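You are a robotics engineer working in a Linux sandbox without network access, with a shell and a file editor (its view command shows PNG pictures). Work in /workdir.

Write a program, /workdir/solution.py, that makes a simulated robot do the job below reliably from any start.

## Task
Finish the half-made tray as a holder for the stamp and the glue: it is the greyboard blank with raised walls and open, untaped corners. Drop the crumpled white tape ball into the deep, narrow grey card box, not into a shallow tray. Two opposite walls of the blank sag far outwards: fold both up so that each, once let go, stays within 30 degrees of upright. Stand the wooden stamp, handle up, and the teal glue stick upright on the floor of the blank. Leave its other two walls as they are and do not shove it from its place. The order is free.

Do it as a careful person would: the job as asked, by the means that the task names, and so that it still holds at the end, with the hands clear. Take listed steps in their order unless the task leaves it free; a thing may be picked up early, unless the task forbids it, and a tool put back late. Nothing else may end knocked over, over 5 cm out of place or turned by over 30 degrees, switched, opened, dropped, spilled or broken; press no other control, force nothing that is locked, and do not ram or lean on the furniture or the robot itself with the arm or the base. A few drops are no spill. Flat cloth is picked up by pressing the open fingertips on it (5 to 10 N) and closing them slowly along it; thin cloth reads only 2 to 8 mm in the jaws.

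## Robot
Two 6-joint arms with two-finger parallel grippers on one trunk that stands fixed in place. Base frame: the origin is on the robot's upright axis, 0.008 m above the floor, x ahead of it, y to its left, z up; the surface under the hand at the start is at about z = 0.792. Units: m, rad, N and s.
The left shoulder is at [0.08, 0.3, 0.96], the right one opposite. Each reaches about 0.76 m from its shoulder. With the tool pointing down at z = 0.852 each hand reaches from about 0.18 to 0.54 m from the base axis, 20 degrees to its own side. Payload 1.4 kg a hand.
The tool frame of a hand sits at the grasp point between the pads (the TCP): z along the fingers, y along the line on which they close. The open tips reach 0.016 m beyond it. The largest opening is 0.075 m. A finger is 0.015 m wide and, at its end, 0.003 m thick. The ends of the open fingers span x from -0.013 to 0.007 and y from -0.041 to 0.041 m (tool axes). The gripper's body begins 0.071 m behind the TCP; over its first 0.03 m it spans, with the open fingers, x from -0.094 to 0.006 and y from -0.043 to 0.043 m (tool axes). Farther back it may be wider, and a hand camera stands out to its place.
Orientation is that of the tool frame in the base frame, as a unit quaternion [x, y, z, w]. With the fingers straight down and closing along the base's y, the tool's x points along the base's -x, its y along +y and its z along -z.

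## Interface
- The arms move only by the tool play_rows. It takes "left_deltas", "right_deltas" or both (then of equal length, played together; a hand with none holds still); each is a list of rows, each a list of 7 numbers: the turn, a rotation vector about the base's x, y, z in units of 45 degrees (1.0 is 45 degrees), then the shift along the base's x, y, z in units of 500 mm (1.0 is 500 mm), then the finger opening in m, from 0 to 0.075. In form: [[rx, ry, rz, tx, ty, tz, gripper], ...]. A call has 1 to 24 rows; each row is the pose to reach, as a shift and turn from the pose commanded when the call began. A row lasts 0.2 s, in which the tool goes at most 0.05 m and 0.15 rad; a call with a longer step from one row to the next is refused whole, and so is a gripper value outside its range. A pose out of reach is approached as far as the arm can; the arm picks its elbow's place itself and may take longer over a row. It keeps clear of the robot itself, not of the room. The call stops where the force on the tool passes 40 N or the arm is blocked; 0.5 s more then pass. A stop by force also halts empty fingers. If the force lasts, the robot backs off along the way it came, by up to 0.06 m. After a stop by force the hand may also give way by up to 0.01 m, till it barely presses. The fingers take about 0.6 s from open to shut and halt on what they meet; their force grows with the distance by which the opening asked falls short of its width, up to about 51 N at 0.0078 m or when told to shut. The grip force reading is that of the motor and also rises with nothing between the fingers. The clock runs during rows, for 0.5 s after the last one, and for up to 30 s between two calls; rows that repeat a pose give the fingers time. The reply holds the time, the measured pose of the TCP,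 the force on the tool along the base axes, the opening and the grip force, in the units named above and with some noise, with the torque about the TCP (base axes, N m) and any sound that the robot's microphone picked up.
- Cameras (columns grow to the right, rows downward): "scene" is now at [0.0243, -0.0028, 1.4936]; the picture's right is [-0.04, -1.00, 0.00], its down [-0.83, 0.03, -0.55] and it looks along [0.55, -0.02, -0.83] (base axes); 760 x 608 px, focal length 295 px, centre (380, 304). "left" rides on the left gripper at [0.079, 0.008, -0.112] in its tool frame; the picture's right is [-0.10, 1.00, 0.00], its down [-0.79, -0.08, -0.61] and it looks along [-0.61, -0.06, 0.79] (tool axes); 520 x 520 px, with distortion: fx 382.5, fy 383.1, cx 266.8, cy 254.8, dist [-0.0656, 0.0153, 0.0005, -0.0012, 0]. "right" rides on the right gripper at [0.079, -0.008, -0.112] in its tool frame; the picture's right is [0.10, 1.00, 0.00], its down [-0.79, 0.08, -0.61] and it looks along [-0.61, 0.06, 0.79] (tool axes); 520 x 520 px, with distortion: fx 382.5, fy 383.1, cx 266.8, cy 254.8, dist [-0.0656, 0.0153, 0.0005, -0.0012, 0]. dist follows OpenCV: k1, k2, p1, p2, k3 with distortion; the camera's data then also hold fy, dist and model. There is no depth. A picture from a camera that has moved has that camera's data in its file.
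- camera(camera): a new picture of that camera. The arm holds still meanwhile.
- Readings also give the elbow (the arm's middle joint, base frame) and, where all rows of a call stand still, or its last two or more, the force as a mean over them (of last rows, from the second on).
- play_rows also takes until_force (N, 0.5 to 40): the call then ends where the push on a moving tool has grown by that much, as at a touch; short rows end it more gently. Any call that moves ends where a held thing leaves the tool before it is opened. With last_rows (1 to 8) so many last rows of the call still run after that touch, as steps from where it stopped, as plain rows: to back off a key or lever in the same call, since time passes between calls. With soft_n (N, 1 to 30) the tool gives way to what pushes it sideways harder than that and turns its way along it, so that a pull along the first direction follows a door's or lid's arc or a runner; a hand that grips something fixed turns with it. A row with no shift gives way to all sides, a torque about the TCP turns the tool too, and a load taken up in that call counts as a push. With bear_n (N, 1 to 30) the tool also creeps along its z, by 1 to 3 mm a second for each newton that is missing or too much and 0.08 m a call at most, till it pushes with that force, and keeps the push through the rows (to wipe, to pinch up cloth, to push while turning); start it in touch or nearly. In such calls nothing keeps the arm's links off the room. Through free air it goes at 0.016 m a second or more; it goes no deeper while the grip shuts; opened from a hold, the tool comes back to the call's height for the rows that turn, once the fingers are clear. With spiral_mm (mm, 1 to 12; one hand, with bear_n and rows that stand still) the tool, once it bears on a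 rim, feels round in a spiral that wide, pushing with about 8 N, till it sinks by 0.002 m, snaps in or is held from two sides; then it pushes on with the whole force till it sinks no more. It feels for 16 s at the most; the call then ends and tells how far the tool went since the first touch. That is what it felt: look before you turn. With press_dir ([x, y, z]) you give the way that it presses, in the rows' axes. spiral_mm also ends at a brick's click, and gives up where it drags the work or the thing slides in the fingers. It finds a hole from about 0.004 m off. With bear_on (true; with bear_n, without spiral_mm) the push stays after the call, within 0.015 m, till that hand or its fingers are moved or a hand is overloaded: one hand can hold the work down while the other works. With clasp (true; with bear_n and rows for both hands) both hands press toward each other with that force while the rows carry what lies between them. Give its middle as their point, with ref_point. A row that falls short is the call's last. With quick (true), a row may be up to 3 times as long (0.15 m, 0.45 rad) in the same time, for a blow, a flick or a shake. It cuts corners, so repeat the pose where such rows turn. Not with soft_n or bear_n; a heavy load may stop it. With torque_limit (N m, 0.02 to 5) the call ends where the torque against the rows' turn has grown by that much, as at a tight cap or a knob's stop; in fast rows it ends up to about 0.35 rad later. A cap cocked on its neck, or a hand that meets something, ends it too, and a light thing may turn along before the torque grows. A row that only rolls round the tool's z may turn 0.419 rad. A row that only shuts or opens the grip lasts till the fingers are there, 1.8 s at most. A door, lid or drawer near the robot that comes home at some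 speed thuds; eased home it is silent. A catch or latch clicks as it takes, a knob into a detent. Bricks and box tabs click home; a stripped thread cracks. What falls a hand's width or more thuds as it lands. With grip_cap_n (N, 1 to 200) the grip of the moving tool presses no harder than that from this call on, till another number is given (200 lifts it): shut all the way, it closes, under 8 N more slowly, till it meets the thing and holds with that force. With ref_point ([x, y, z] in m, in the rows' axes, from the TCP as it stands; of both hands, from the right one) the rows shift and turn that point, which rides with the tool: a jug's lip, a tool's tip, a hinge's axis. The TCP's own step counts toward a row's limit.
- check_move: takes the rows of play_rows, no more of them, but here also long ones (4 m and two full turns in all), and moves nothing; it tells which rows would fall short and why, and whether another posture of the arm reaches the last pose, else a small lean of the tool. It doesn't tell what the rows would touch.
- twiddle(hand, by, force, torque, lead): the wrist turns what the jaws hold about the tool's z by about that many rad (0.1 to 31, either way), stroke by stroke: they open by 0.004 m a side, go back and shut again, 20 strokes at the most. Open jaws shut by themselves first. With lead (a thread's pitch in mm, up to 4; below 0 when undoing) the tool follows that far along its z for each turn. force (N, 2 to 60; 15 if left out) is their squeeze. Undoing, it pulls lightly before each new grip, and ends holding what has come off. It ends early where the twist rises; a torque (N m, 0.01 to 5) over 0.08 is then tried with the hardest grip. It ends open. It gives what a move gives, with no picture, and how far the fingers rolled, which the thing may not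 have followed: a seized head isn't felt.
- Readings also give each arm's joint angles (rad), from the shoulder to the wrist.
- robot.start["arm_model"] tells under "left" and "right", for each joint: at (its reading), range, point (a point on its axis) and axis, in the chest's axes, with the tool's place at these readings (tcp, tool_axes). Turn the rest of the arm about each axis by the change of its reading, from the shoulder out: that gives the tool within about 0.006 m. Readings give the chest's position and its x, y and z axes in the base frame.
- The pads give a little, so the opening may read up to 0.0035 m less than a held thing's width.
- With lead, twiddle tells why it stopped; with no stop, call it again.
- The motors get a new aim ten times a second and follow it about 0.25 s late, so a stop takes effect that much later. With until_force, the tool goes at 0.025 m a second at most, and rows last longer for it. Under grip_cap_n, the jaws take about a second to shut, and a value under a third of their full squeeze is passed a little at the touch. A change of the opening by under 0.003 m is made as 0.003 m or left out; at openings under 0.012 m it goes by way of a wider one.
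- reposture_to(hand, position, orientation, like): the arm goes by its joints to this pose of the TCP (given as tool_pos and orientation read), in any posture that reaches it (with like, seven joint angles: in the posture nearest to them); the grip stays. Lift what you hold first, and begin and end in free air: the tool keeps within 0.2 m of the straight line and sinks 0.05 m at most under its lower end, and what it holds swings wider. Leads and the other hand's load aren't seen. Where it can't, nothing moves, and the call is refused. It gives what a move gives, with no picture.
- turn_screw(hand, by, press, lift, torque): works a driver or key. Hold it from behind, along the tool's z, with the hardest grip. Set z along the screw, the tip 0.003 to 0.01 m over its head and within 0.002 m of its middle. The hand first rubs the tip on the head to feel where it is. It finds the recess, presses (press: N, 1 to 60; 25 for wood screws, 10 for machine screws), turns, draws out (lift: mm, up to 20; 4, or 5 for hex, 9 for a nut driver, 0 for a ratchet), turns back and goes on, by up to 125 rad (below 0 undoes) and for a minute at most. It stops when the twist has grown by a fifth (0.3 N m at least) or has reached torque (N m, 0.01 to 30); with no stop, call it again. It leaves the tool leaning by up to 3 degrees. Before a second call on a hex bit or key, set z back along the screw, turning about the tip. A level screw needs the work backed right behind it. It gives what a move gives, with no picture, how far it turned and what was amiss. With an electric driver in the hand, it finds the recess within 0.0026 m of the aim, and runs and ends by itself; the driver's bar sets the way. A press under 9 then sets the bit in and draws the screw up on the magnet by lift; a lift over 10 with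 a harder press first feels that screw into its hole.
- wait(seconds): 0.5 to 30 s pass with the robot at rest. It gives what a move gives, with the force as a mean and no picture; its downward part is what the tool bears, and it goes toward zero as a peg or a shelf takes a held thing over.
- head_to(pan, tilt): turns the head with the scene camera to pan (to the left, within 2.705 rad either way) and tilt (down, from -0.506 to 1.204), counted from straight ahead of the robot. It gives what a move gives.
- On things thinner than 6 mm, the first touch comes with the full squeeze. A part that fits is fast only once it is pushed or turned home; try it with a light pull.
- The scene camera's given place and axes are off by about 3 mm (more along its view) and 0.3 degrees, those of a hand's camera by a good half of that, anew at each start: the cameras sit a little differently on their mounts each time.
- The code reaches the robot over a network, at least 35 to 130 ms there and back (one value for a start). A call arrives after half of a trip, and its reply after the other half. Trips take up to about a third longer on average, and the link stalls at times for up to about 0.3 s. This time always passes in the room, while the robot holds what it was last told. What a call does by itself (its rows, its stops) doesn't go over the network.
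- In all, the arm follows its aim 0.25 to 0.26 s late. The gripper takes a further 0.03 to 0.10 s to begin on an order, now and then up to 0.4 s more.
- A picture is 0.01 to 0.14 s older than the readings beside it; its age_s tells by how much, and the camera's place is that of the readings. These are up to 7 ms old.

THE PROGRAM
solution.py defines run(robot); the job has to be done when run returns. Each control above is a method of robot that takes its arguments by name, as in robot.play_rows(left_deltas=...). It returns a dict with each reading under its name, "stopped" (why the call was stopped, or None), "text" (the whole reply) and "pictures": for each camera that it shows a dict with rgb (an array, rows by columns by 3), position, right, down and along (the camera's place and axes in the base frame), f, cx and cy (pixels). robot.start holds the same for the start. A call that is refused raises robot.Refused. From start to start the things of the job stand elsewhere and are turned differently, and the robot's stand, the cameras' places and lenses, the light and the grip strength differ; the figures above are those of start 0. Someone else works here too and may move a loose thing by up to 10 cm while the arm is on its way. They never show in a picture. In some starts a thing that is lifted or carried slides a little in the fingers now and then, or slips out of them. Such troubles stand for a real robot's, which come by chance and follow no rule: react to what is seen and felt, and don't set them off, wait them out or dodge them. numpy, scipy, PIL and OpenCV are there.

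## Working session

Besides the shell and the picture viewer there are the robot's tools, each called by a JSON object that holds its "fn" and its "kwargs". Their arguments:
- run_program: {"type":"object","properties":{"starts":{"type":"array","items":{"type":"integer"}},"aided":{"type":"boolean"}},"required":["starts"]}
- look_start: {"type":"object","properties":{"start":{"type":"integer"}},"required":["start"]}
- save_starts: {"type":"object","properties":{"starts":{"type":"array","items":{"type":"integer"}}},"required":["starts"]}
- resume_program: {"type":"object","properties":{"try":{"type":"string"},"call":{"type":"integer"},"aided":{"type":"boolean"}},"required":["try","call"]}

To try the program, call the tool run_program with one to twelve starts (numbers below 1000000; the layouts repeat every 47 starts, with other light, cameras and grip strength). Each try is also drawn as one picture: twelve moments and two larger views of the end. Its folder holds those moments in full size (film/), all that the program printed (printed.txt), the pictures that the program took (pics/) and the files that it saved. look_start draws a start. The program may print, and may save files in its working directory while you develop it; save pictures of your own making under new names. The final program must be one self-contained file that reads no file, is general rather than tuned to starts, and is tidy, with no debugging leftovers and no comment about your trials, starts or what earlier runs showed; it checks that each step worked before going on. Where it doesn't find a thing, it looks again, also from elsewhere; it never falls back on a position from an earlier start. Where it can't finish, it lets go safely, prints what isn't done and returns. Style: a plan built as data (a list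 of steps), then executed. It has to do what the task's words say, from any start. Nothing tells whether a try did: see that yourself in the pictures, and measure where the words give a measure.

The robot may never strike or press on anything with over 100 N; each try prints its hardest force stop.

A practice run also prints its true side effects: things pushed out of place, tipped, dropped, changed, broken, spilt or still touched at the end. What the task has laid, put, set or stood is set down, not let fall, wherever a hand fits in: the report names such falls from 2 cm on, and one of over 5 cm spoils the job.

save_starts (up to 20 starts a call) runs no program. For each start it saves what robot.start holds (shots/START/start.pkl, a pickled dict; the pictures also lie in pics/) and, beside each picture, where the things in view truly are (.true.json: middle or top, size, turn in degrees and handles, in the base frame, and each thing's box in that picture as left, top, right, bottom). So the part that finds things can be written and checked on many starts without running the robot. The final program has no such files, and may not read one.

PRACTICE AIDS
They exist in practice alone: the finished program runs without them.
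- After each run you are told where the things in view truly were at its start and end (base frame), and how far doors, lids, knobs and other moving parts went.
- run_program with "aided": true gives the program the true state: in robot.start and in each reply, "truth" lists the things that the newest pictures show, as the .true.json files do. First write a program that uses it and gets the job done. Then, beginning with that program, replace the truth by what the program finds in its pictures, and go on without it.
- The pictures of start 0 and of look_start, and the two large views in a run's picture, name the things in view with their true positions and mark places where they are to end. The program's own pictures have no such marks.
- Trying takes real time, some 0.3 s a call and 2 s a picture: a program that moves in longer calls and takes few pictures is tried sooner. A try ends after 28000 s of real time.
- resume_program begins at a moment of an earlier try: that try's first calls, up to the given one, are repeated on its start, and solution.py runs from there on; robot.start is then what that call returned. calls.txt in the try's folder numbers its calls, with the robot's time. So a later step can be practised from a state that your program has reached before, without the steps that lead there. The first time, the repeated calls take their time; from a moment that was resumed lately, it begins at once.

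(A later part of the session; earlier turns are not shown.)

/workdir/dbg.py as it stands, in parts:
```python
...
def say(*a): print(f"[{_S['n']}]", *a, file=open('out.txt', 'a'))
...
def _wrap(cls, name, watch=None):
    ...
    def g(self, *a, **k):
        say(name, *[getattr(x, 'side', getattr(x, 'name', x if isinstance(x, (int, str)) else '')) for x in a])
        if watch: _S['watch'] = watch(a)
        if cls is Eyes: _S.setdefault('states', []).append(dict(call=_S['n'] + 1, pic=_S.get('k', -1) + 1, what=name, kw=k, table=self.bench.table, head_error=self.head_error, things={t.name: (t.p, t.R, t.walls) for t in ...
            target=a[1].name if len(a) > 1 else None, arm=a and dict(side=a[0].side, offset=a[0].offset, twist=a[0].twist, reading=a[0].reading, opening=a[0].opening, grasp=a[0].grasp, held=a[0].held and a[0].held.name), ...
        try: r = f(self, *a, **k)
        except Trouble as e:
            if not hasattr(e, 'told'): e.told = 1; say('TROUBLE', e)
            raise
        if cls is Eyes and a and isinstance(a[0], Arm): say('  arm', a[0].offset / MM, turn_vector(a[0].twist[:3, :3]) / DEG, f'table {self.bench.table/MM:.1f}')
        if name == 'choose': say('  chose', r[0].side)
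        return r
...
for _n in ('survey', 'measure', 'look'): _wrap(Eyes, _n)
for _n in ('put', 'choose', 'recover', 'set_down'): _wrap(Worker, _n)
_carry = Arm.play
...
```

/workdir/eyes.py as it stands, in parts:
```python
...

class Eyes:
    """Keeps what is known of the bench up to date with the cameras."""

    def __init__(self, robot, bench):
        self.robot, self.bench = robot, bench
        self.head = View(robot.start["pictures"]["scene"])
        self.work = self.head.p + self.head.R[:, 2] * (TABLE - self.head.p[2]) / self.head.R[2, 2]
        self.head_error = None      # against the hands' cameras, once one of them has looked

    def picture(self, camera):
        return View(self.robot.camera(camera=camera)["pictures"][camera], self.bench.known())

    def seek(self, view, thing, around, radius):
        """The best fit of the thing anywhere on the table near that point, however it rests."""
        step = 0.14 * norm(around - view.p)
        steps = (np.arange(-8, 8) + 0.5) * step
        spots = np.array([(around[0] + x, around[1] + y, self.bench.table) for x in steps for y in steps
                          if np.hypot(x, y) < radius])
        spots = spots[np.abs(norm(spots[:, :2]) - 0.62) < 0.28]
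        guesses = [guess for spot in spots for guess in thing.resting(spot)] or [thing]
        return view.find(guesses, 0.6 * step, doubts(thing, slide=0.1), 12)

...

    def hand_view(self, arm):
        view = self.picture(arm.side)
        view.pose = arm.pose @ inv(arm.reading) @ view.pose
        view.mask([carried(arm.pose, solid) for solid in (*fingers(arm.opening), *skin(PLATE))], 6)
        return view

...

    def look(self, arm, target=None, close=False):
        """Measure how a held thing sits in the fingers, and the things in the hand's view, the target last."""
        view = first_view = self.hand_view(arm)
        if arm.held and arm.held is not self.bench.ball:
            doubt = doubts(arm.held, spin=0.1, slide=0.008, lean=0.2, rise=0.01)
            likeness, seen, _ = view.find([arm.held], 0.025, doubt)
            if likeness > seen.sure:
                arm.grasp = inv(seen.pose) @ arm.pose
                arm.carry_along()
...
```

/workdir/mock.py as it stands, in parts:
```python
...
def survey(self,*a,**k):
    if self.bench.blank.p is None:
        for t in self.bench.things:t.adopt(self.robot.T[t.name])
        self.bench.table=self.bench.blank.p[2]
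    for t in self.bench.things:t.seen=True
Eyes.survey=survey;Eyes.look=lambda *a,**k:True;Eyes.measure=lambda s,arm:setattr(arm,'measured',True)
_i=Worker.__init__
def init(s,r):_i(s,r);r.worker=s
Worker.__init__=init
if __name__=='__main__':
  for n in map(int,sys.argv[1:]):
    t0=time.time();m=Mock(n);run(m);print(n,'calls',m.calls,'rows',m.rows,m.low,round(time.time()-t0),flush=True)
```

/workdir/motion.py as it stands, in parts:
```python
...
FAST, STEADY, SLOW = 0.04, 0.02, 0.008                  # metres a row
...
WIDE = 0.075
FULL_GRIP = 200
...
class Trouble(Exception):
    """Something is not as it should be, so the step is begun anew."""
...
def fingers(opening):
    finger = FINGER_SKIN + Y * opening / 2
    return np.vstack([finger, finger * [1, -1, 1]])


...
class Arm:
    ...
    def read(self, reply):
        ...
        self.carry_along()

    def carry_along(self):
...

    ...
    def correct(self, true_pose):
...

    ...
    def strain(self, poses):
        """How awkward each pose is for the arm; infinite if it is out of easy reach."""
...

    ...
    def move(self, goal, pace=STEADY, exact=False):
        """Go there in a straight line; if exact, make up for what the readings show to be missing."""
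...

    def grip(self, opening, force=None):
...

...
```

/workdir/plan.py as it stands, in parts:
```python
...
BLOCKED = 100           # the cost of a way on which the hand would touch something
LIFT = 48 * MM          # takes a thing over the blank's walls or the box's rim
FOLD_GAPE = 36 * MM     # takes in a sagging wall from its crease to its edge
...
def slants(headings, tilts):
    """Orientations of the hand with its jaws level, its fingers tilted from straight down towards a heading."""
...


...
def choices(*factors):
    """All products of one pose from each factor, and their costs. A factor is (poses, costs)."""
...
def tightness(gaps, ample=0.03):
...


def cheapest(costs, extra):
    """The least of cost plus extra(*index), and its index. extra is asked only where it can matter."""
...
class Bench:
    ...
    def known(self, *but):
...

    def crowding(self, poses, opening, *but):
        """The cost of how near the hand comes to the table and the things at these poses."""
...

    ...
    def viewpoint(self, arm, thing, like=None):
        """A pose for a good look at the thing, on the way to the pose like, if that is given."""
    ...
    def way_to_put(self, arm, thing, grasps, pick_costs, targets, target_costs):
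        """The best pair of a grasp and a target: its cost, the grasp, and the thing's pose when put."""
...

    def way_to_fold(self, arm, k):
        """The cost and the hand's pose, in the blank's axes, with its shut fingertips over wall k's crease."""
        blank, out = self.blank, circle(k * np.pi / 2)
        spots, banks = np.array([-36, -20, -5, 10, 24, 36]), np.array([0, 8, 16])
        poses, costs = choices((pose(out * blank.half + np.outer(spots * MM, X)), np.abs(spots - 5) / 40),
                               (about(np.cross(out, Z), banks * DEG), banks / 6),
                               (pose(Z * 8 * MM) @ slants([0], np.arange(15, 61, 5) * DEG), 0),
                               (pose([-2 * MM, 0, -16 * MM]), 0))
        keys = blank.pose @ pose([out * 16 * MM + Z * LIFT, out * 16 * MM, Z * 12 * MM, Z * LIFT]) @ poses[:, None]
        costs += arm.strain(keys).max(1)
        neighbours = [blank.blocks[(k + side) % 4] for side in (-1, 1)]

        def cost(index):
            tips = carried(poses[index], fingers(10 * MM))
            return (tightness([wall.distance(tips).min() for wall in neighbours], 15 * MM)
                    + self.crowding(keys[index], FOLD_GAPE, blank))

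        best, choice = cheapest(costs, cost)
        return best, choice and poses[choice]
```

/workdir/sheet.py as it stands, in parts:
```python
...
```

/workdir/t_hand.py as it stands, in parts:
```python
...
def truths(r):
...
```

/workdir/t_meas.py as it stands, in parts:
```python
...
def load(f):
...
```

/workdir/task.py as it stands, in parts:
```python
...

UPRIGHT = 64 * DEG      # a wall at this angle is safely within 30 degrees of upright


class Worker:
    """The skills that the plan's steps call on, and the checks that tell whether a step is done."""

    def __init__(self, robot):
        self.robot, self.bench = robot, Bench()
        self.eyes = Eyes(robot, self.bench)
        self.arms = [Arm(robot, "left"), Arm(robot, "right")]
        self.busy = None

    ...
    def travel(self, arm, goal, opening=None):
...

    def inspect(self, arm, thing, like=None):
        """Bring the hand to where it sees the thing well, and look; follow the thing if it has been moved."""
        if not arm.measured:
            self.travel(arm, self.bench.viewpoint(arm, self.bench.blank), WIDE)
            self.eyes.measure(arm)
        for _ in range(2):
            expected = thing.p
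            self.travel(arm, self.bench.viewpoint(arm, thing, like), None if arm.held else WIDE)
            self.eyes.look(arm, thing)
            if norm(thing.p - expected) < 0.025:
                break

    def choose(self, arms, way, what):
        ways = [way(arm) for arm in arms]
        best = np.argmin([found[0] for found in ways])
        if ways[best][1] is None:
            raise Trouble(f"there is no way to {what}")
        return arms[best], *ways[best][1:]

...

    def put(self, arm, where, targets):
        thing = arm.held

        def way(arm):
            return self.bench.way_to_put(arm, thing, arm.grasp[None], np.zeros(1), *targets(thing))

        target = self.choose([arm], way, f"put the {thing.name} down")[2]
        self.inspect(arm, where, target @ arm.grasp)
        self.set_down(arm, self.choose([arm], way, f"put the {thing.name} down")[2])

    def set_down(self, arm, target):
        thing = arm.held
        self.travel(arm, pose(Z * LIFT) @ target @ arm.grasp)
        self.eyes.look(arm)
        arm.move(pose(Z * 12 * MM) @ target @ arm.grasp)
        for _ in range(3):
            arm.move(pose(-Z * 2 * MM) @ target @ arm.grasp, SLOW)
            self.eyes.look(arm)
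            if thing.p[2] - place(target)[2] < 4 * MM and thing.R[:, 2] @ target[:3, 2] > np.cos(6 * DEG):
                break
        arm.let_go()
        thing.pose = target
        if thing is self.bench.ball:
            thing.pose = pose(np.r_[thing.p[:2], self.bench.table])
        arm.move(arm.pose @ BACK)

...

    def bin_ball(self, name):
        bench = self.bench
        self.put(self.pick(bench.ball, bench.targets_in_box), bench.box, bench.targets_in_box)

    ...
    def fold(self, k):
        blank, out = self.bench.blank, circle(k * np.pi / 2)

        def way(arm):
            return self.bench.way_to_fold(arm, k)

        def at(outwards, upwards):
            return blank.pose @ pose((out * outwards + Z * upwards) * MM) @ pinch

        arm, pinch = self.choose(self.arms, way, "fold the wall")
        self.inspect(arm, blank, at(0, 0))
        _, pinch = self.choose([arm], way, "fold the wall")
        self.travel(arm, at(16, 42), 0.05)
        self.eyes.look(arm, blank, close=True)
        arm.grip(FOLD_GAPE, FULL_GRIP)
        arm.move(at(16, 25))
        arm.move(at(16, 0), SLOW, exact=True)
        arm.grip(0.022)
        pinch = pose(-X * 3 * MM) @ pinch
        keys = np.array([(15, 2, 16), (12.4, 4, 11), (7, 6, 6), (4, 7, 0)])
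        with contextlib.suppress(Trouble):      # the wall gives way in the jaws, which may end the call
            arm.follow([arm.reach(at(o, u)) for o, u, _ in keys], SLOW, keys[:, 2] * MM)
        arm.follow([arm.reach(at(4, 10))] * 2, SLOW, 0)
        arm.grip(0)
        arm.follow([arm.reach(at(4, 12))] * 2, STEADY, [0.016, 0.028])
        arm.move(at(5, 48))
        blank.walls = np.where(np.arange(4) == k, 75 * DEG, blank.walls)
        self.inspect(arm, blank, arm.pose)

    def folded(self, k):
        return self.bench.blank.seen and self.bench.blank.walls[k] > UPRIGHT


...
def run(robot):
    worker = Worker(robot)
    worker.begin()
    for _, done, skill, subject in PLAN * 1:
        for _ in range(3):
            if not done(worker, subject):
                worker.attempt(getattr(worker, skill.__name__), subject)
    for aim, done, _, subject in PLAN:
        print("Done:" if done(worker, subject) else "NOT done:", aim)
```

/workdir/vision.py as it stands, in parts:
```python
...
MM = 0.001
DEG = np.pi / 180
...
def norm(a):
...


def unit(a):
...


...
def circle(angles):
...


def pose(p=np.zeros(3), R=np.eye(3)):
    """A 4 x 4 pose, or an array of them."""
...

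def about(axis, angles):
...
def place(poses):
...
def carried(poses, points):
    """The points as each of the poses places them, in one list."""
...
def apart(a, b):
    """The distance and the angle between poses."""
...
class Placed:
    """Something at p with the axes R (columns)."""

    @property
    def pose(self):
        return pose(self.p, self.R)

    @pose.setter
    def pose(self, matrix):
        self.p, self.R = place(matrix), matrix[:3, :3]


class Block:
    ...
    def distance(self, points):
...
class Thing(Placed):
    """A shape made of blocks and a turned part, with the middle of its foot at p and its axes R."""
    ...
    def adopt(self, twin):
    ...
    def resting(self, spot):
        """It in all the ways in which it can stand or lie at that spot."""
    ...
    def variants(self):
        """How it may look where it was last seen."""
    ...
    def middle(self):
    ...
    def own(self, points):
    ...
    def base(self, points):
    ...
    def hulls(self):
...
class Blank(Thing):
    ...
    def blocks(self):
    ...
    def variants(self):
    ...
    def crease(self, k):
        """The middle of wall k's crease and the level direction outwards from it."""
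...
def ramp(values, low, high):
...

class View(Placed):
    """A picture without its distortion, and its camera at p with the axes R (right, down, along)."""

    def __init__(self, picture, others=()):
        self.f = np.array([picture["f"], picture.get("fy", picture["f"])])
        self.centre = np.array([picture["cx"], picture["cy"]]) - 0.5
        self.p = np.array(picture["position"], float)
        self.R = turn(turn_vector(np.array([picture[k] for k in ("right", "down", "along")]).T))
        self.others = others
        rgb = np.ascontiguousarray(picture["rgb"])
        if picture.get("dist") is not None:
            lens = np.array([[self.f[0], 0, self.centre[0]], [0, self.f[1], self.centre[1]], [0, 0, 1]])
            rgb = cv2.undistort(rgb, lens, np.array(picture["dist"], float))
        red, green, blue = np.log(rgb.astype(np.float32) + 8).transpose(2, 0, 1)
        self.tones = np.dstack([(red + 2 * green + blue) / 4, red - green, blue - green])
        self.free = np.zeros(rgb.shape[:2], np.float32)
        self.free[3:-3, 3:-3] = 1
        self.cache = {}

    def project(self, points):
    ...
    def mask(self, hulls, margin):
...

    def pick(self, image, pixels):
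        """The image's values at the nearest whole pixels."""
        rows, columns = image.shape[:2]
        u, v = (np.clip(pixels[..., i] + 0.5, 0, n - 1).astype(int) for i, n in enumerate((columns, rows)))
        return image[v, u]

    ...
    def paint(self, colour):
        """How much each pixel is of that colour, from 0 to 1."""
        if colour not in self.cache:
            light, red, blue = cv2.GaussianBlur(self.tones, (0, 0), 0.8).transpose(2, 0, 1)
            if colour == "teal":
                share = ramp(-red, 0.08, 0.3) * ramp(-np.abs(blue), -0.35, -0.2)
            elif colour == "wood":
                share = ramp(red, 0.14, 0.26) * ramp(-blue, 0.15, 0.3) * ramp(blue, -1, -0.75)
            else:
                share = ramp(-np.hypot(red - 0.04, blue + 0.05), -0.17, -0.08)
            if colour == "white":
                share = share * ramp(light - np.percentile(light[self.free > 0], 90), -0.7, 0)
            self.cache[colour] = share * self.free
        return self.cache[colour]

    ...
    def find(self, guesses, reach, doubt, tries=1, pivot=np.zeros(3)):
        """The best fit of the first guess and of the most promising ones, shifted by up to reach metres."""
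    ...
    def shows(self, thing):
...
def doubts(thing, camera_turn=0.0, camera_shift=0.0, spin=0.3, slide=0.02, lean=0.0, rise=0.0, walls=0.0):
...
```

View /workdir/pics/m.png

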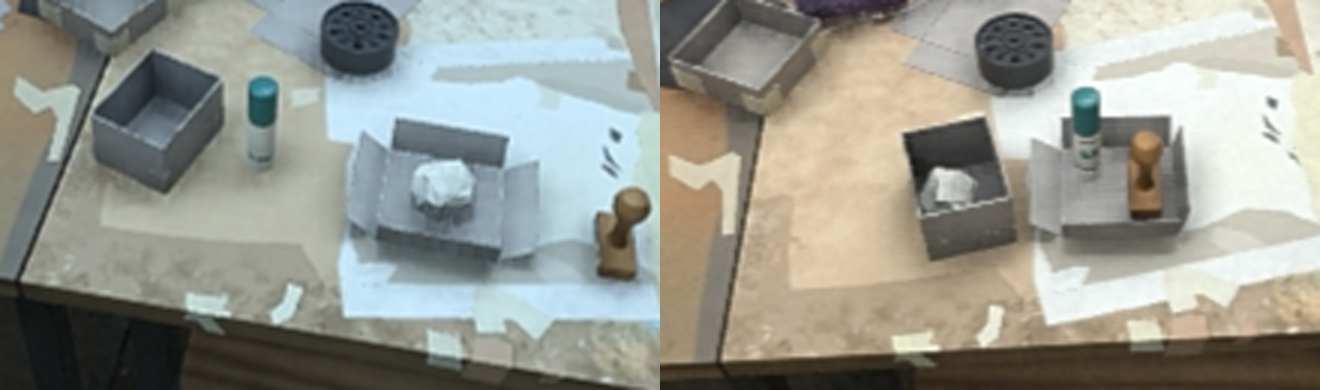

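{"fn": "save_starts", "kwargs": {"starts": [4701,5001,5002,5003,5004,5005,5006,5007,5008,5009,5010,5011,5012,5013,5014,5015,5016,5017,5018,5019]}}

```text
shots/4701: start.pkl, pics/000_scene.true.json, pics/000_right.true.json, pics/000_left.true.json
shots/5001: start.pkl, pics/000_scene.true.json, pics/000_right.true.json, pics/000_left.true.json
shots/5002: start.pkl, pics/000_scene.true.json, pics/000_right.true.json, pics/000_left.true.json
shots/5003: start.pkl, pics/000_scene.true.json, pics/000_right.true.json, pics/000_left.true.json
shots/5004: start.pkl, pics/000_scene.true.json, pics/000_right.true.json, pics/000_left.true.json
shots/5005: start.pkl, pics/000_scene.true.json, pics/000_right.true.json, pics/000_left.true.json
shots/5006: start.pkl, pics/000_scene.true.json, pics/000_right.true.json, pics/000_left.true.json
shots/5007: start.pkl, pics/000_scene.true.json, pics/000_right.true.json, pics/000_left.true.json
shots/5008: start.pkl, pics/000_scene.true.json, pics/000_right.true.json, pics/000_left.true.json
shots/5009: start.pkl, pics/000_scene.true.json, pics/000_right.true.json, pics/000_left.true.json
shots/5010: start.pkl, pics/000_scene.true.json, pics/000_right.true.json, pics/000_left.true.json
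shots/5011: start.pkl, pics/000_scene.true.json, pics/000_right.true.json, pics/000_left.true.json
shots/5012: start.pkl, pics/000_scene.true.json, pics/000_right.true.json, pics/000_left.true.json
shots/5013: start.pkl, pics/000_scene.true.json, pics/000_right.true.json, pics/000_left.true.json
shots/5014: start.pkl, pics/000_scene.true.json, pics/000_right.true.json, pics/000_left.true.json
shots/5015: start.pkl, pics/000_scene.true.json, pics/000_right.true.json, pics/000_left.true.json
shots/5016: start.pkl, pics/000_scene.true.json, pics/000_right.true.json, pics/000_left.true.json
shots/5017: start.pkl, pics/000_scene.true.json, pics/000_right.true.json, pics/000_left.true.json
shots/5018: start.pkl, pics/000_scene.true.json, pics/000_right.true.json, pics/000_left.true.json
shots/5019: start.pkl, pics/000_scene.true.json, pics/000_right.true.json, pics/000_left.true.json
```

```bash
cd /workdir && grep -n -A14 'def truths' t_hand.py; cat > t_col.py <<'E'
from t_meas import *
from t_hand import truths
import os
rows=[]
for d in sorted(glob.glob('shots/*')):
    st=pickle.load(open(d+'/start.pkl','rb'));T=truths({'truth':json.load(open(d+'/pics/000_scene.true.json'))['things']})
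    v=View(st['pictures']['scene']);t=cv2.GaussianBlur(v.tones,(0,0),.8);mid=t[204:404,230:530].reshape(-1,3)
    w=np.median(mid[mid[:,0]+mid[:,2]>np.percentile(mid[:,0]+mid[:,2],95)],0);r=[int(d[6:]),*w]
    for n in('blank','box','stamp','glue','ball'):
        r+=list(np.median(v.pick(t,v.project(T[n].base(np.array(T[n].coloured)*MM))),0)) if n in T else [np.nan]*3
    rows.append(r)
R=np.array(rows);np.set_printoptions(precision=2)
print('white',np.percentile(R[:,1:4],[0,10,50,90,100],axis=0).T.round(2).tolist())
for i,n in enumerate(('blank','box','stamp','glue','ball')):
    c=R[:,4+3*i:7+3*i];print(n,'raw',np.nanpercentile(c[:,1:],[0,10,50,90,100],axis=0).T.round(2).tolist(),'\n   rel',np.nanpercentile(c-R[:,1:4],[0,10,50,90,100],axis=0).T.round(2).tolist())
print(R[R[:,0]==4701].round(2).tolist())
E
OMP_NUM_THREADS=1 python3 t_col.py
```

```text
15:def truths(r):
16-    T={t['name']:t for t in r['truth']};out={}
17-    for th in(Blank(),Box(),Stamp(),Glue(),Ball()):
18-        t=T.get(NAMES[th.name])
19-        if t: out[th.name]=th.at(np.r_[t['centre'][:2],t['foot_top_z'][0]],turn(Z*(t['yaw']+90*(th.name=='blank'))*DEG))
20-    return out
21-def draw(pic,items):
22-    v=View(pic);rgb=np.ascontiguousarray(pic['rgb'])
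23-    if pic.get('dist') is not None:
24-        rgb=cv2.undistort(rgb,np.array([[v.f[0],0,v.centre[0]],[0,v.f[1],v.centre[1]],[0,0,1]]),np.array(pic['dist'],float))
25-    im=rgb[:,:,::-1].copy()
26-    for th,vv,col in items:
27-        for u in vv.trace(th)[1]:
28-            if abs(u).max()<2000:cv2.circle(im,tuple((u*16).astype(int)),16,col if vv.pick(vv.free,u) else (255,0,0),-1,cv2.LINE_AA,4)
29-    return im
white [[5.27, 5.35, 5.5, 5.56, 5.57], [-0.14, -0.01, 0.01, 0.04, 0.12], [-0.07, -0.04, -0.0, 0.05, 0.24]]
blank raw [[-0.12, 0.01, 0.04, 0.07, 0.15], [-0.11, -0.07, -0.03, 0.01, 0.07]] 
   rel [[-1.49, -0.42, -0.36, -0.32, -0.14], [-0.06, 0.02, 0.03, 0.05, 0.15], [-0.26, -0.07, -0.03, -0.01, 0.02]]
box raw [[-0.13, 0.01, 0.04, 0.07, 0.18], [-0.11, -0.06, -0.02, 0.01, 0.08]] 
   rel [[-1.4, -1.24, -1.12, -0.98, -0.87], [-0.07, 0.01, 0.03, 0.05, 0.18], [-0.25, -0.06, -0.02, 0.0, 0.02]]
stamp raw [[0.08, 0.22, 0.28, 0.33, 0.43], [-0.52, -0.45, -0.37, -0.3, -0.09]] 
   rel [[-1.06, -0.97, -0.84, -0.68, -0.49], [0.08, 0.24, 0.28, 0.3, 0.43], [-0.6, -0.44, -0.37, -0.31, -0.09]]
glue raw [[-0.69, -0.61, -0.5, -0.42, -0.05], [-0.13, -0.09, -0.03, 0.01, 0.08]] 
   rel [[-1.54, -1.38, -1.12, -0.69, -0.56], [-0.65, -0.6, -0.5, -0.43, -0.1], [-0.26, -0.09, -0.04, 0.0, 0.04]]
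ball raw [[-0.14, -0.01, 0.01, 0.05, 0.06], [-0.11, -0.08, -0.04, -0.01, 0.05]] 
   rel [[-1.47, -0.09, -0.05, -0.01, 0.17], [-0.07, -0.0, 0.01, 0.01, 0.04], [-0.27, -0.08, -0.03, -0.02, -0.0]]
[[4701.0, 5.47, -0.14, 0.08, 5.06, -0.12, 0.07, 4.35, -0.13, 0.08, 4.6, 0.14, -0.29, 4.64, -0.69, 0.08, 5.42, -0.14, 0.05]]
```

```bash
cd /workdir && cat > t_col.py <<'E'
from t_meas import *
from t_hand import truths
def ests(v):
    h,w=v.free.shape;t=cv2.GaussianBlur(v.tones,(0,0),1.5)
    a=t[::3,::3].reshape(-1,3);out=[np.zeros(2)]
    m=t[h//4:-h//4:2,w//4:-w//4:2].reshape(-1,3)
    for px in(a,m):
        for q in(98,93):
            k=px[:,0]+np.minimum(px[:,1:].min(1),0);out.append(np.median(px[k>=np.percentile(k,q),1:],0))
    for px in (a,m):
        b=px[(px[:,0]>np.percentile(px[:,0],50))&(px[:,0]<5.5),1:];c=np.zeros(2)
        for _ in range(6):
            wt=np.exp(-(norm(b-c)/.09)**2);c=wt@b/wt.sum()
        out.append(c)
    return np.array(out),t
H=[];G=[];nm=[]
for d in sorted(glob.glob('shots/*')):
    st=pickle.load(open(d+'/start.pkl','rb'));T=truths({'truth':json.load(open(d+'/pics/000_scene.true.json'))['things']})
    if 'blank' not in T or T['blank'].p[0]<.45:continue
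    v=View(st['pictures']['scene']);e,t=ests(v);b=T['blank'];H.append(np.median(v.pick(t,v.project(b.base(np.array(b.coloured)*MM))),0)-e)
for d in sorted(glob.glob('runs/01[345]_*')):
    F=pickle.load(open(d+'/finds.pkl','rb'));pics=sorted(glob.glob(d+'/pics/*.png'))[3:]
    for p,name,l,px,fr in F[::2]:
        if p[2]!='scene' and name in('blank','box') and l>.45:
            v=View(load(pics[p[0]]));e,t=ests(v);G.append(np.median(v.pick(t,(px*.8+.2*px.mean(0))[fr>0]),0)-e)
for A in(np.array(H),np.array(G)):
    print(len(A))
    for i in range(A.shape[1]):print(i,(np.percentile(A[:,i],[0,5,50,95,100],axis=0).T*100).round().astype(int).tolist())
E
OMP_NUM_THREADS=1 python3 t_col.py
```

```text
Traceback (most recent call last):
  File "/workdir/t_col.py", line 20, in <module>
    v=View(st['pictures']['scene']);e,t=ests(v);b=T['blank'];H.append(np.median(v.pick(t,v.project(b.base(np.array(b.coloured)*MM))),0)-e)
                                                                      ~~~~~~~~~~~~~~~~~~~~~~~~~~~~~~~~~~~~~~~~~~~~~~~~~~~~~~~~~~~~~~~~~^~
ValueError: operands could not be broadcast together with shapes (3,) (7,2) 
```

```bash
cd /workdir && sed -i 's/),0)-e)/),0)[1:]-e)/' t_col.py && OMP_NUM_THREADS=1 python3 t_col.py
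```

```text
65
0 [[-12, -1, 4, 8, 15], [-11, -9, -3, 2, 7]]
1 [[-1, 2, 3, 6, 15], [-7, -6, -2, 2, 3]]
2 [[-1, 0, 0, 4, 11], [-5, 0, 4, 5, 6]]
3 [[-2, 2, 3, 6, 15], [-7, -6, -4, 2, 3]]
4 [[-1, 1, 2, 5, 15], [-5, -4, -1, 2, 3]]
5 [[1, 1, 2, 3, 3], [3, 4, 5, 6, 6]]
6 [[-2, -1, 0, 1, 3], [0, 2, 4, 6, 6]]
141
0 [[0, 1, 6, 11, 12], [-11, -9, -5, -1, 0]]
1 [[2, 3, 4, 8, 9], [-9, -6, -2, -1, 0]]
2 [[-5, 2, 4, 7, 8], [-6, -4, -1, 1, 5]]
3 [[-7, 2, 4, 7, 9], [-11, -7, -2, 0, 13]]
4 [[-8, 1, 4, 7, 8], [-11, -5, -1, 2, 14]]
5 [[-1, 1, 2, 4, 7], [-3, -1, 2, 4, 4]]
6 [[-4, 0, 1, 4, 7], [-4, -1, 1, 4, 8]]
```

```bash
cd /workdir && cat > ed.py <<'E'
def sub(f,*pairs):
    s=open('/workdir/'+f).read()
    for a,b in zip(pairs[::2],pairs[1::2]):
        assert s.count(a)==1,(f,s.count(a),a[:70]);s=s.replace(a,b)
    open('/workdir/'+f,'w').write(s)
def block(f,start,end,new):
    s=open('/workdir/'+f).read();i=s.index(start);j=s.index(end,i+1) if end else len(s)
    open('/workdir/'+f,'w').write(s[:i]+new+s[j:])
E
python3 - <<'E'
from ed import *
sub('vision.py','''        self.free = np.zeros(rgb.shape[:2], np.float32)
''','''        self.tones[..., 1:] -= colour_cast(self.tones)
        self.free = np.zeros(rgb.shape[:2], np.float32)
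''','''class View(Placed):
''','''def colour_cast(tones):
    """The commonest nearly neutral tint in the brighter half of a picture."""
    pixels = cv2.GaussianBlur(tones, (0, 0), 1.5)[::3, ::3].reshape(-1, 3)
    pixels = pixels[pixels[:, 0] < np.log(245)]
    tints, cast = pixels[pixels[:, 0] >= np.median(pixels[:, 0]), 1:], np.zeros(2)
    for _ in range(6):
        cast = np.average(tints, 0, np.exp(-(norm(tints - cast) / 0.09) ** 2) + 1e-12)
    return cast


class View(Placed):
''',
"ramp(-red, 0.08, 0.3) * ramp(-np.abs(blue), -0.35, -0.2)","ramp(-red, 0.1, 0.3) * ramp(-np.abs(blue - 0.06), -0.35, -0.2)",
"ramp(red, 0.14, 0.26) * ramp(-blue, 0.15, 0.3) * ramp(blue, -1, -0.75)","ramp(red, 0.11, 0.22) * ramp(-blue, 0.07, 0.21) * ramp(blue, -0.95, -0.7)",
"np.hypot(red - 0.04, blue + 0.05), -0.17, -0.08","np.hypot(red - 0.02, blue - 0.03), -0.17, -0.08",
'''    def pick(self, image, pixels):''','''    def changes(self, earlier):
        """This view with all masked that is as it was in an earlier one."""
        changed = norm(cv2.blur(self.tones - earlier.tones, (4, 4))) > 0.12
        view = copy.copy(self)
        view.free, view.cache = self.free * cv2.dilate(changed.astype(np.uint8), np.ones((23, 23))), {}
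        return view

    def bare(self, spot):
        """Whether the table is light and plain around that spot; its edge and clutter are dark or gaudy."""
        disc = spot + circle(np.arange(60) * 2.4) * 0.04 * np.sqrt(np.linspace(0, 1, 60))[:, None]
        tones = self.pick(self.tones, self.project(disc))
        return tones[:, 0].min() > np.percentile(self.tones[::4, ::4, 0], 98) - 0.75 and norm(tones[:, 1:]).max() < 0.4

    def pick(self, image, pixels):''')
block('plan.py','    def way_to_fold',None,'''    def awkwardness(self, thing, poses):
        """How badly the thing is placed for the work: far away, in the way of a fold, or lying head away."""
        spots = place(poses)
        cost = 40 * norm(spots[..., :2]) + 25 * (1 - poses[..., 2, 2])
        cost += 18 * (poses[..., :2, 2] * unit(spots[..., :2])).sum(-1)
        return cost + 15 * (thing is not self.ball) * (np.abs(self.blank.own(spots)[..., 1]) < 0.16)

    def targets_aside(self, thing, bare):
        """Poses on the bare table at which the thing is better placed than it is now, and their costs."""
        steps = np.arange(-6, 7) * 0.04
        spots = [spot for spot in self.blank.base(np.array([(x, y, 0) for x in steps[2:8] for y in steps]))
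                 if bare(spot) and all(norm(other.p - spot) > other.radius + 0.035 for other in self.known(thing))]
        spots = sorted(spots, key=lambda spot: self.awkwardness(thing, pose(spot)))[:14]
        rests = [np.eye(4), pose(-np.r_[thing.middle[:2], self.table]) @ thing.pose][:1 + int(thing.lean > 1)]
        poses, _ = choices((pose(np.reshape(spots, (-1, 3))), 0), (about(Z, np.arange(0, 360, 15) * DEG), 0),
                           (rests, 0))
        costs = self.awkwardness(thing, poses)
        better = costs < self.awkwardness(thing, thing.pose) - 2
        return poses[better], costs[better] - costs.min(initial=BLOCKED)

    def way_to_fold(self, arm, k):
        """The cost, the hand's pose in the blank's axes with its fingertips over wall k's crease, and
        the same pose leaning inwards as far as it must while it comes down beside a neighbouring thing."""
        blank, out = self.blank, circle(k * np.pi / 2)
        spots, banks = np.array([-36, -20, -5, 10, 24, 36]), np.array([0, 8, 16])
        (pinches, _), (banked, costs) = (
            choices((pose(out * blank.half + np.outer(spots * MM, X)), np.abs(spots - 5) / 40),
                    (about(np.cross(out, Z), angles), banks / 5),
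                    (pose(Z * 8 * MM) @ slants([0], np.arange(15, 61, 5) * DEG), 0),
                    (pose([-2 * MM, 0, -16 * MM]), 0)) for angles in (0 * banks, banks * DEG))
        coming = blank.pose @ pose([out * 8 * MM + Z * LIFT, out * 8 * MM, out * 16 * MM]) @ banked[:, None]
        folding = blank.pose @ pose([out * 4 * MM, Z * 12 * MM, Z * LIFT]) @ pinches[:, None]
        costs += arm.strain(np.hstack([coming, folding])).max(1)
        neighbours = [blank.blocks[(k + side) % 4] for side in (-1, 1)]

        def cost(index):
            tips = carried([pinches[index], banked[index]], fingers(10 * MM))
            return (tightness([wall.distance(tips).min() for wall in neighbours], 15 * MM)
                    + self.crowding(coming[index, :2], FOLD_GAPE, blank) / 2
                    + min(self.crowding(coming[index, 2], FOLD_GAPE, blank), 20)
                    + self.crowding(folding[index], 22 * MM, blank))

        best, choice = cheapest(costs, cost)
        return best, choice and pinches[choice], choice and banked[choice]
''')
sub('plan.py','''self.crowding(coming[index, :2], FOLD_GAPE, blank) / 2
                    + min(self.crowding(coming[index, 2], FOLD_GAPE, blank), 20)
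                    + self.crowding(folding[index], 22 * MM, blank))''','''min(self.crowding(coming[index, 2], FOLD_GAPE, blank), 20)
                    + max(self.crowding(coming[index, :2], FOLD_GAPE, blank),
                          self.crowding(folding[index], 22 * MM, blank)))''')
block('eyes.py','    def seek(','    def hand_view','''    def seek(self, view, thing, around, radius, **doubt):
        """The best fit of the thing anywhere on the table near that point, however it rests."""
        step = 0.14 * norm(around - view.p)
        steps = np.arange(-8, 9) * step
        spots = np.array([(around[0] + x, around[1] + y, self.bench.table) for x in steps for y in steps
                          if np.hypot(x, y) < radius])
        spots = spots[np.abs(norm(spots[:, :2]) - 0.62) < 0.29]
        guesses = [guess for spot in spots for guess in thing.resting(spot)] or [thing]
        return view.find(guesses, 0.6 * step, doubts(thing, slide=0.1, **doubt), 12, view.p)[:2]

    def survey(self):
        """Look for all things with the head camera: where they were, else where the picture has changed."""
        bench, view = self.bench, self.picture("scene")
        if self.head_error is not None:
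            view.p = view.p - self.head_error
        self.head, self.first = view, self.first or view
        for thing in bench.things:
            view.others, thing.seen = bench.known(), False
            if thing.p is None:
                likeness, seen = 0, None
                if thing is bench.ball and bench.blank.seen:
                    likeness, seen = self.seek(view, thing, bench.blank.p, 0.05)
                if likeness < Thing.sure:
                    likeness, seen = self.seek(view, thing, self.work, 0.5)
            else:
                likeness, seen, _ = view.find([thing], 0.025, doubts(thing, spin=0.05))
                likeness += STAYS
                if likeness < Thing.sure + 2 * STAYS:
                    rival = self.seek(view.changes(self.first), thing, thing.p, 0.35)
                    likeness, seen = max((likeness, seen), rival, key=lambda found: found[0])
            if likeness > Thing.sure:
                thing.adopt(seen)

''')
sub('eyes.py','class Eyes:','''STAYS = 0.1             # by how much likeness a thing's last place is preferred to any other


class Eyes:''','''        self.head_error = None ''','''        self.first = None           # the head's first view with the arms out of the way
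        self.head_error = None ''')
block('eyes.py','    def look(',None,'''    def look(self, arm, *targets, close=False):
        """Measure how a held thing sits in the fingers, and the things in the hand's view, the targets last."""
        view = first_view = self.hand_view(arm)
        if arm.held and arm.held.crisp:
            doubt = doubts(arm.held, spin=0.1, slide=0.008, lean=0.2, rise=0.01)
            likeness, seen, _ = view.find([arm.held], 0.025, doubt)
            if likeness > seen.sure:
                arm.grasp = inv(seen.pose) @ arm.pose
                arm.carry_along()
        if arm.held:
            view.mask(arm.held.hulls(), 8)
        beside = [thing for thing in self.bench.known(arm.held, *targets) if thing.crisp and view.shows(thing)]
        for thing in (*beside, *targets):
            wide = thing in targets and not close
            doubt = doubts(thing, 0.7 * DEG * thing.crisp, 3 * MM * thing.crisp, walls=0.2 * wide)
            likeness, seen, true_view = view.find(thing.variants() if wide else [thing], 0.025 if wide else 0.01,
                                                  doubt, 3, place(arm.pose))
            if wide and likeness < thing.sure + STAYS:
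                rival, moved = self.seek(view, thing, thing.p, 0.13, camera_turn=DEG, lean=0.2 * bool(thing.falls))
                if rival > max(likeness, thing.sure) + STAYS:
                    likeness, seen, true_view = rival, moved, view
            if likeness > thing.sure and (thing.crisp or wide):
                thing.adopt(seen)
                view = true_view
            elif thing in targets and likeness < thing.sure * (0.6 if close else 1):
                raise Trouble(f"the {thing.name} is not where it was")
        arm.correct(view.pose @ inv(first_view.pose) @ arm.pose)
''')
sub('vision.py','''    @property
    def lean(self):''','''    @property
    def crisp(self):
        """Whether its outline is true enough to measure a camera by."""
        return self.roughness < MM

    @property
    def lean(self):''')
sub('task.py','''class Worker:''','''class NoWay(Trouble):
    """Neither hand can do this as the things now stand."""


class Worker:''','raise Trouble(f"there is no way','raise NoWay(f"there is no way',
'if not arm.measured:','if self.bench.blank.seen and not arm.measured:',
'''    def choose(self''','''    def require(self, *things):
        """Search with a hand's camera, spot by spot, for each thing that the head camera did not see."""
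        for thing in things:
            last = thing.p
            for way in [(0, 0), (0, 0.16), (0, -0.16), (0.15, 0), (0.15, 0.16), (0.15, -0.16), (0, 0.32)]:
                if not thing.seen:
                    thing.p = np.r_[(self.eyes.work if last is None else last)[:2] + way, self.bench.table]
                    with contextlib.suppress(Trouble):
                        self.inspect(min(self.arms, key=lambda arm: norm(thing.p - arm.linkage.origin)), thing)
            if not thing.seen:
                thing.p = last
                raise Trouble(f"the {thing.name} is nowhere to be seen")

    def choose(self''')
block('task.py','    def bin_ball','    def folded','''    def set_aside(self, thing):
        """Move a thing to a bare spot at which it is easier to reach and out of the way."""
        targets = self.bench.targets_aside(thing, self.eyes.head.bare)
        arm = self.pick(thing, lambda _: targets)
        self.set_down(arm, self.target_for(arm, targets))

    def carry(self, thing, where, targets):
        self.require(self.bench.blank, thing, where)
        try:
            arm = self.pick(thing, targets)
        except NoWay:
            self.set_aside(thing)
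            return
        self.inspect(arm, where, self.target_for(arm, targets(thing)) @ arm.grasp)
        self.set_down(arm, self.target_for(arm, targets(thing)))
        self.travel(arm, self.bench.viewpoint(arm, thing, arm.pose), WIDE)
        self.eyes.look(arm, where, *[thing] * thing.crisp)

    def bin_ball(self, name):
        self.carry(getattr(self.bench, name), self.bench.box, self.bench.targets_in_box)

    def binned(self, name):
        ball, box = getattr(self.bench, name), self.bench.box
        return ball.seen and box.seen and norm(ball.p - box.p) < 0.04

    def stand(self, name):
        self.carry(getattr(self.bench, name), self.bench.blank, self.bench.targets_in_blank)

    def standing(self, name):
        thing, blank = getattr(self.bench, name), self.bench.blank
        return (thing.seen and blank.seen and thing.lean < 10 * DEG
                and np.abs(blank.own(thing.p)).max() < blank.half - 8 * MM)

    def fold(self, k):
        """Take the wall between the fingers: as they shut, it rises and lifts the hand a little."""
        bench, blank, out = self.bench, self.bench.blank, circle(k * np.pi / 2)

        def way(arm):
            return bench.way_to_fold(arm, k)

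        def at(hand, outwards, upwards):
            return blank.pose @ pose((out * outwards + Z * upwards) * MM) @ hand

        self.require(blank)
        try:
            arm, pinch, _ = self.choose(self.arms, way, "fold the wall")
            self.inspect(arm, blank, at(pinch, 0, 0))
            _, pinch, banked = self.choose([arm], way, "fold the wall")
        except NoWay:
            lane = blank.crease(k)[0] - blank.R[:, 0] * 0.04
            self.set_aside(min(bench.known(blank, bench.box), key=lambda thing: norm(thing.p - lane)))
            return
        if self.folded(k):
            return
        self.travel(arm, at(banked, 8, 42), 0.05)
        self.eyes.look(arm, blank, close=True)
        arm.grip(FOLD_GAPE)
        arm.move(at(banked, 16, 22))
        arm.move(at(banked, 16, 0), SLOW, exact=True)
        arm.grip(0.026)
        arm.move(at(pinch, 6, 0), SLOW, exact=True)
        arm.grip(0, FOLD_SQUEEZE)
        if arm.opening > 4 * MM:
            arm.move(at(pinch, 4, 12), SLOW)
        arm.grip(0, FULL_GRIP)
        arm.move(pose((place(at(pinch, 2, 0)) - place(arm.pose)) * [1, 1, 0]) @ arm.pose, SLOW, exact=True)
        arm.grip(0.024)
        arm.move(at(pinch, 4, 48))
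        blank.walls = np.where(np.arange(4) == k, 75 * DEG, blank.walls)
        self.inspect(arm, blank, arm.pose)

''')
block('task.py','    def put(self','    def set_down','''    def target_for(self, arm, targets):
        def way(arm):
            return self.bench.way_to_put(arm, arm.held, arm.grasp[None], np.zeros(1), *targets)

        return self.choose([arm], way, f"put the {arm.held.name} down")[2]

''')
sub('task.py','''        blank.walls = np.where(np.arange(4) == k, 75 * DEG, blank.walls)
''','','UPRIGHT = 64','FOLD_SQUEEZE = 7        # so light that the jaws shut slowly and cannot flick the blank away\nUPRIGHT = 64','PLAN * 1','PLAN * 2')
sub('dbg.py',"('put', 'choose', 'recover', 'set_down')","('set_aside', 'choose', 'recover', 'set_down')","target=a[1].name if len(a) > 1 else None","targets=[t.name for t in a[1:]]",
"say('  chose', r[0].side)","say('  chose', r[0].side, *([place(r[1]) / MM, 'tilt', round(np.arccos(-r[1][2, 2]) / DEG), 'bank', round(apart(r[1], r[2])[1] / DEG)] if 'fold' in a[2] else []))")
sub('mock.py','''    for t in self.bench.things:t.seen=True''','''    for t in self.bench.things:t.seen=True
def look(self,arm,*t,**k):
    f=sys._getframe(1)
    if f.f_code.co_name=='fold':self.bench.blank.walls=np.where(np.arange(4)==f.f_locals['k'],75*DEG,self.bench.blank.walls)
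_a=Worker.set_aside
def aside(s,t):
    p=t.p;_a(s,t);print('  aside',t.name,s.busy.side,(p[:2]/MM).round(),(t.p[:2]/MM).round(),t.R[:,2].round(1))
Worker.set_aside=aside
task.print=lambda *a:a[0]=='Done:' or print(' ',*a)''','Eyes.look=lambda *a,**k:True','Eyes.look=look')
E
./mk.sh vision.py motion.py plan.py eyes.py task.py dbg.py; export OMP_NUM_THREADS=1; (python3 mock.py 9 39 21 3 > a.txt 2>&1 &  python3 mock.py 46 17 31 > b.txt 2>&1; wait); cat a.txt b.txt
```

```text
1347 solution.py
  aside glue left [530.  30.] [482.  85.] [-0.  0.  1.]
9 calls 104 rows 455 {'table': 40, 'blank': 17, 'box': 33, 'stamp': 24, 'glue': 17, 'ball': 20} 9
  aside glue left [574. 109.] [550. 222.] [-0. -0.  1.]
39 calls 104 rows 498 {'table': 39, 'blank': 18, 'box': 28, 'stamp': 22, 'glue': 15, 'ball': 18} 6
21 calls 90 rows 454 {'table': 37, 'blank': 17, 'box': -1, 'stamp': 16, 'glue': 29, 'ball': 21} 13
3 calls 90 rows 414 {'table': 43, 'blank': 14, 'box': 0, 'stamp': 18, 'glue': 29, 'ball': 25} 12
46 calls 90 rows 452 {'table': 29, 'blank': 17, 'box': 32, 'stamp': 18, 'glue': 6, 'ball': 21} 5
17 calls 91 rows 424 {'table': 36, 'blank': 11, 'box': 29, 'stamp': 15, 'glue': -1, 'ball': 25} 7
31 calls 91 rows 430 {'table': 41, 'blank': 18, 'box': 15, 'stamp': 2, 'glue': 29, 'ball': 20} 9
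```

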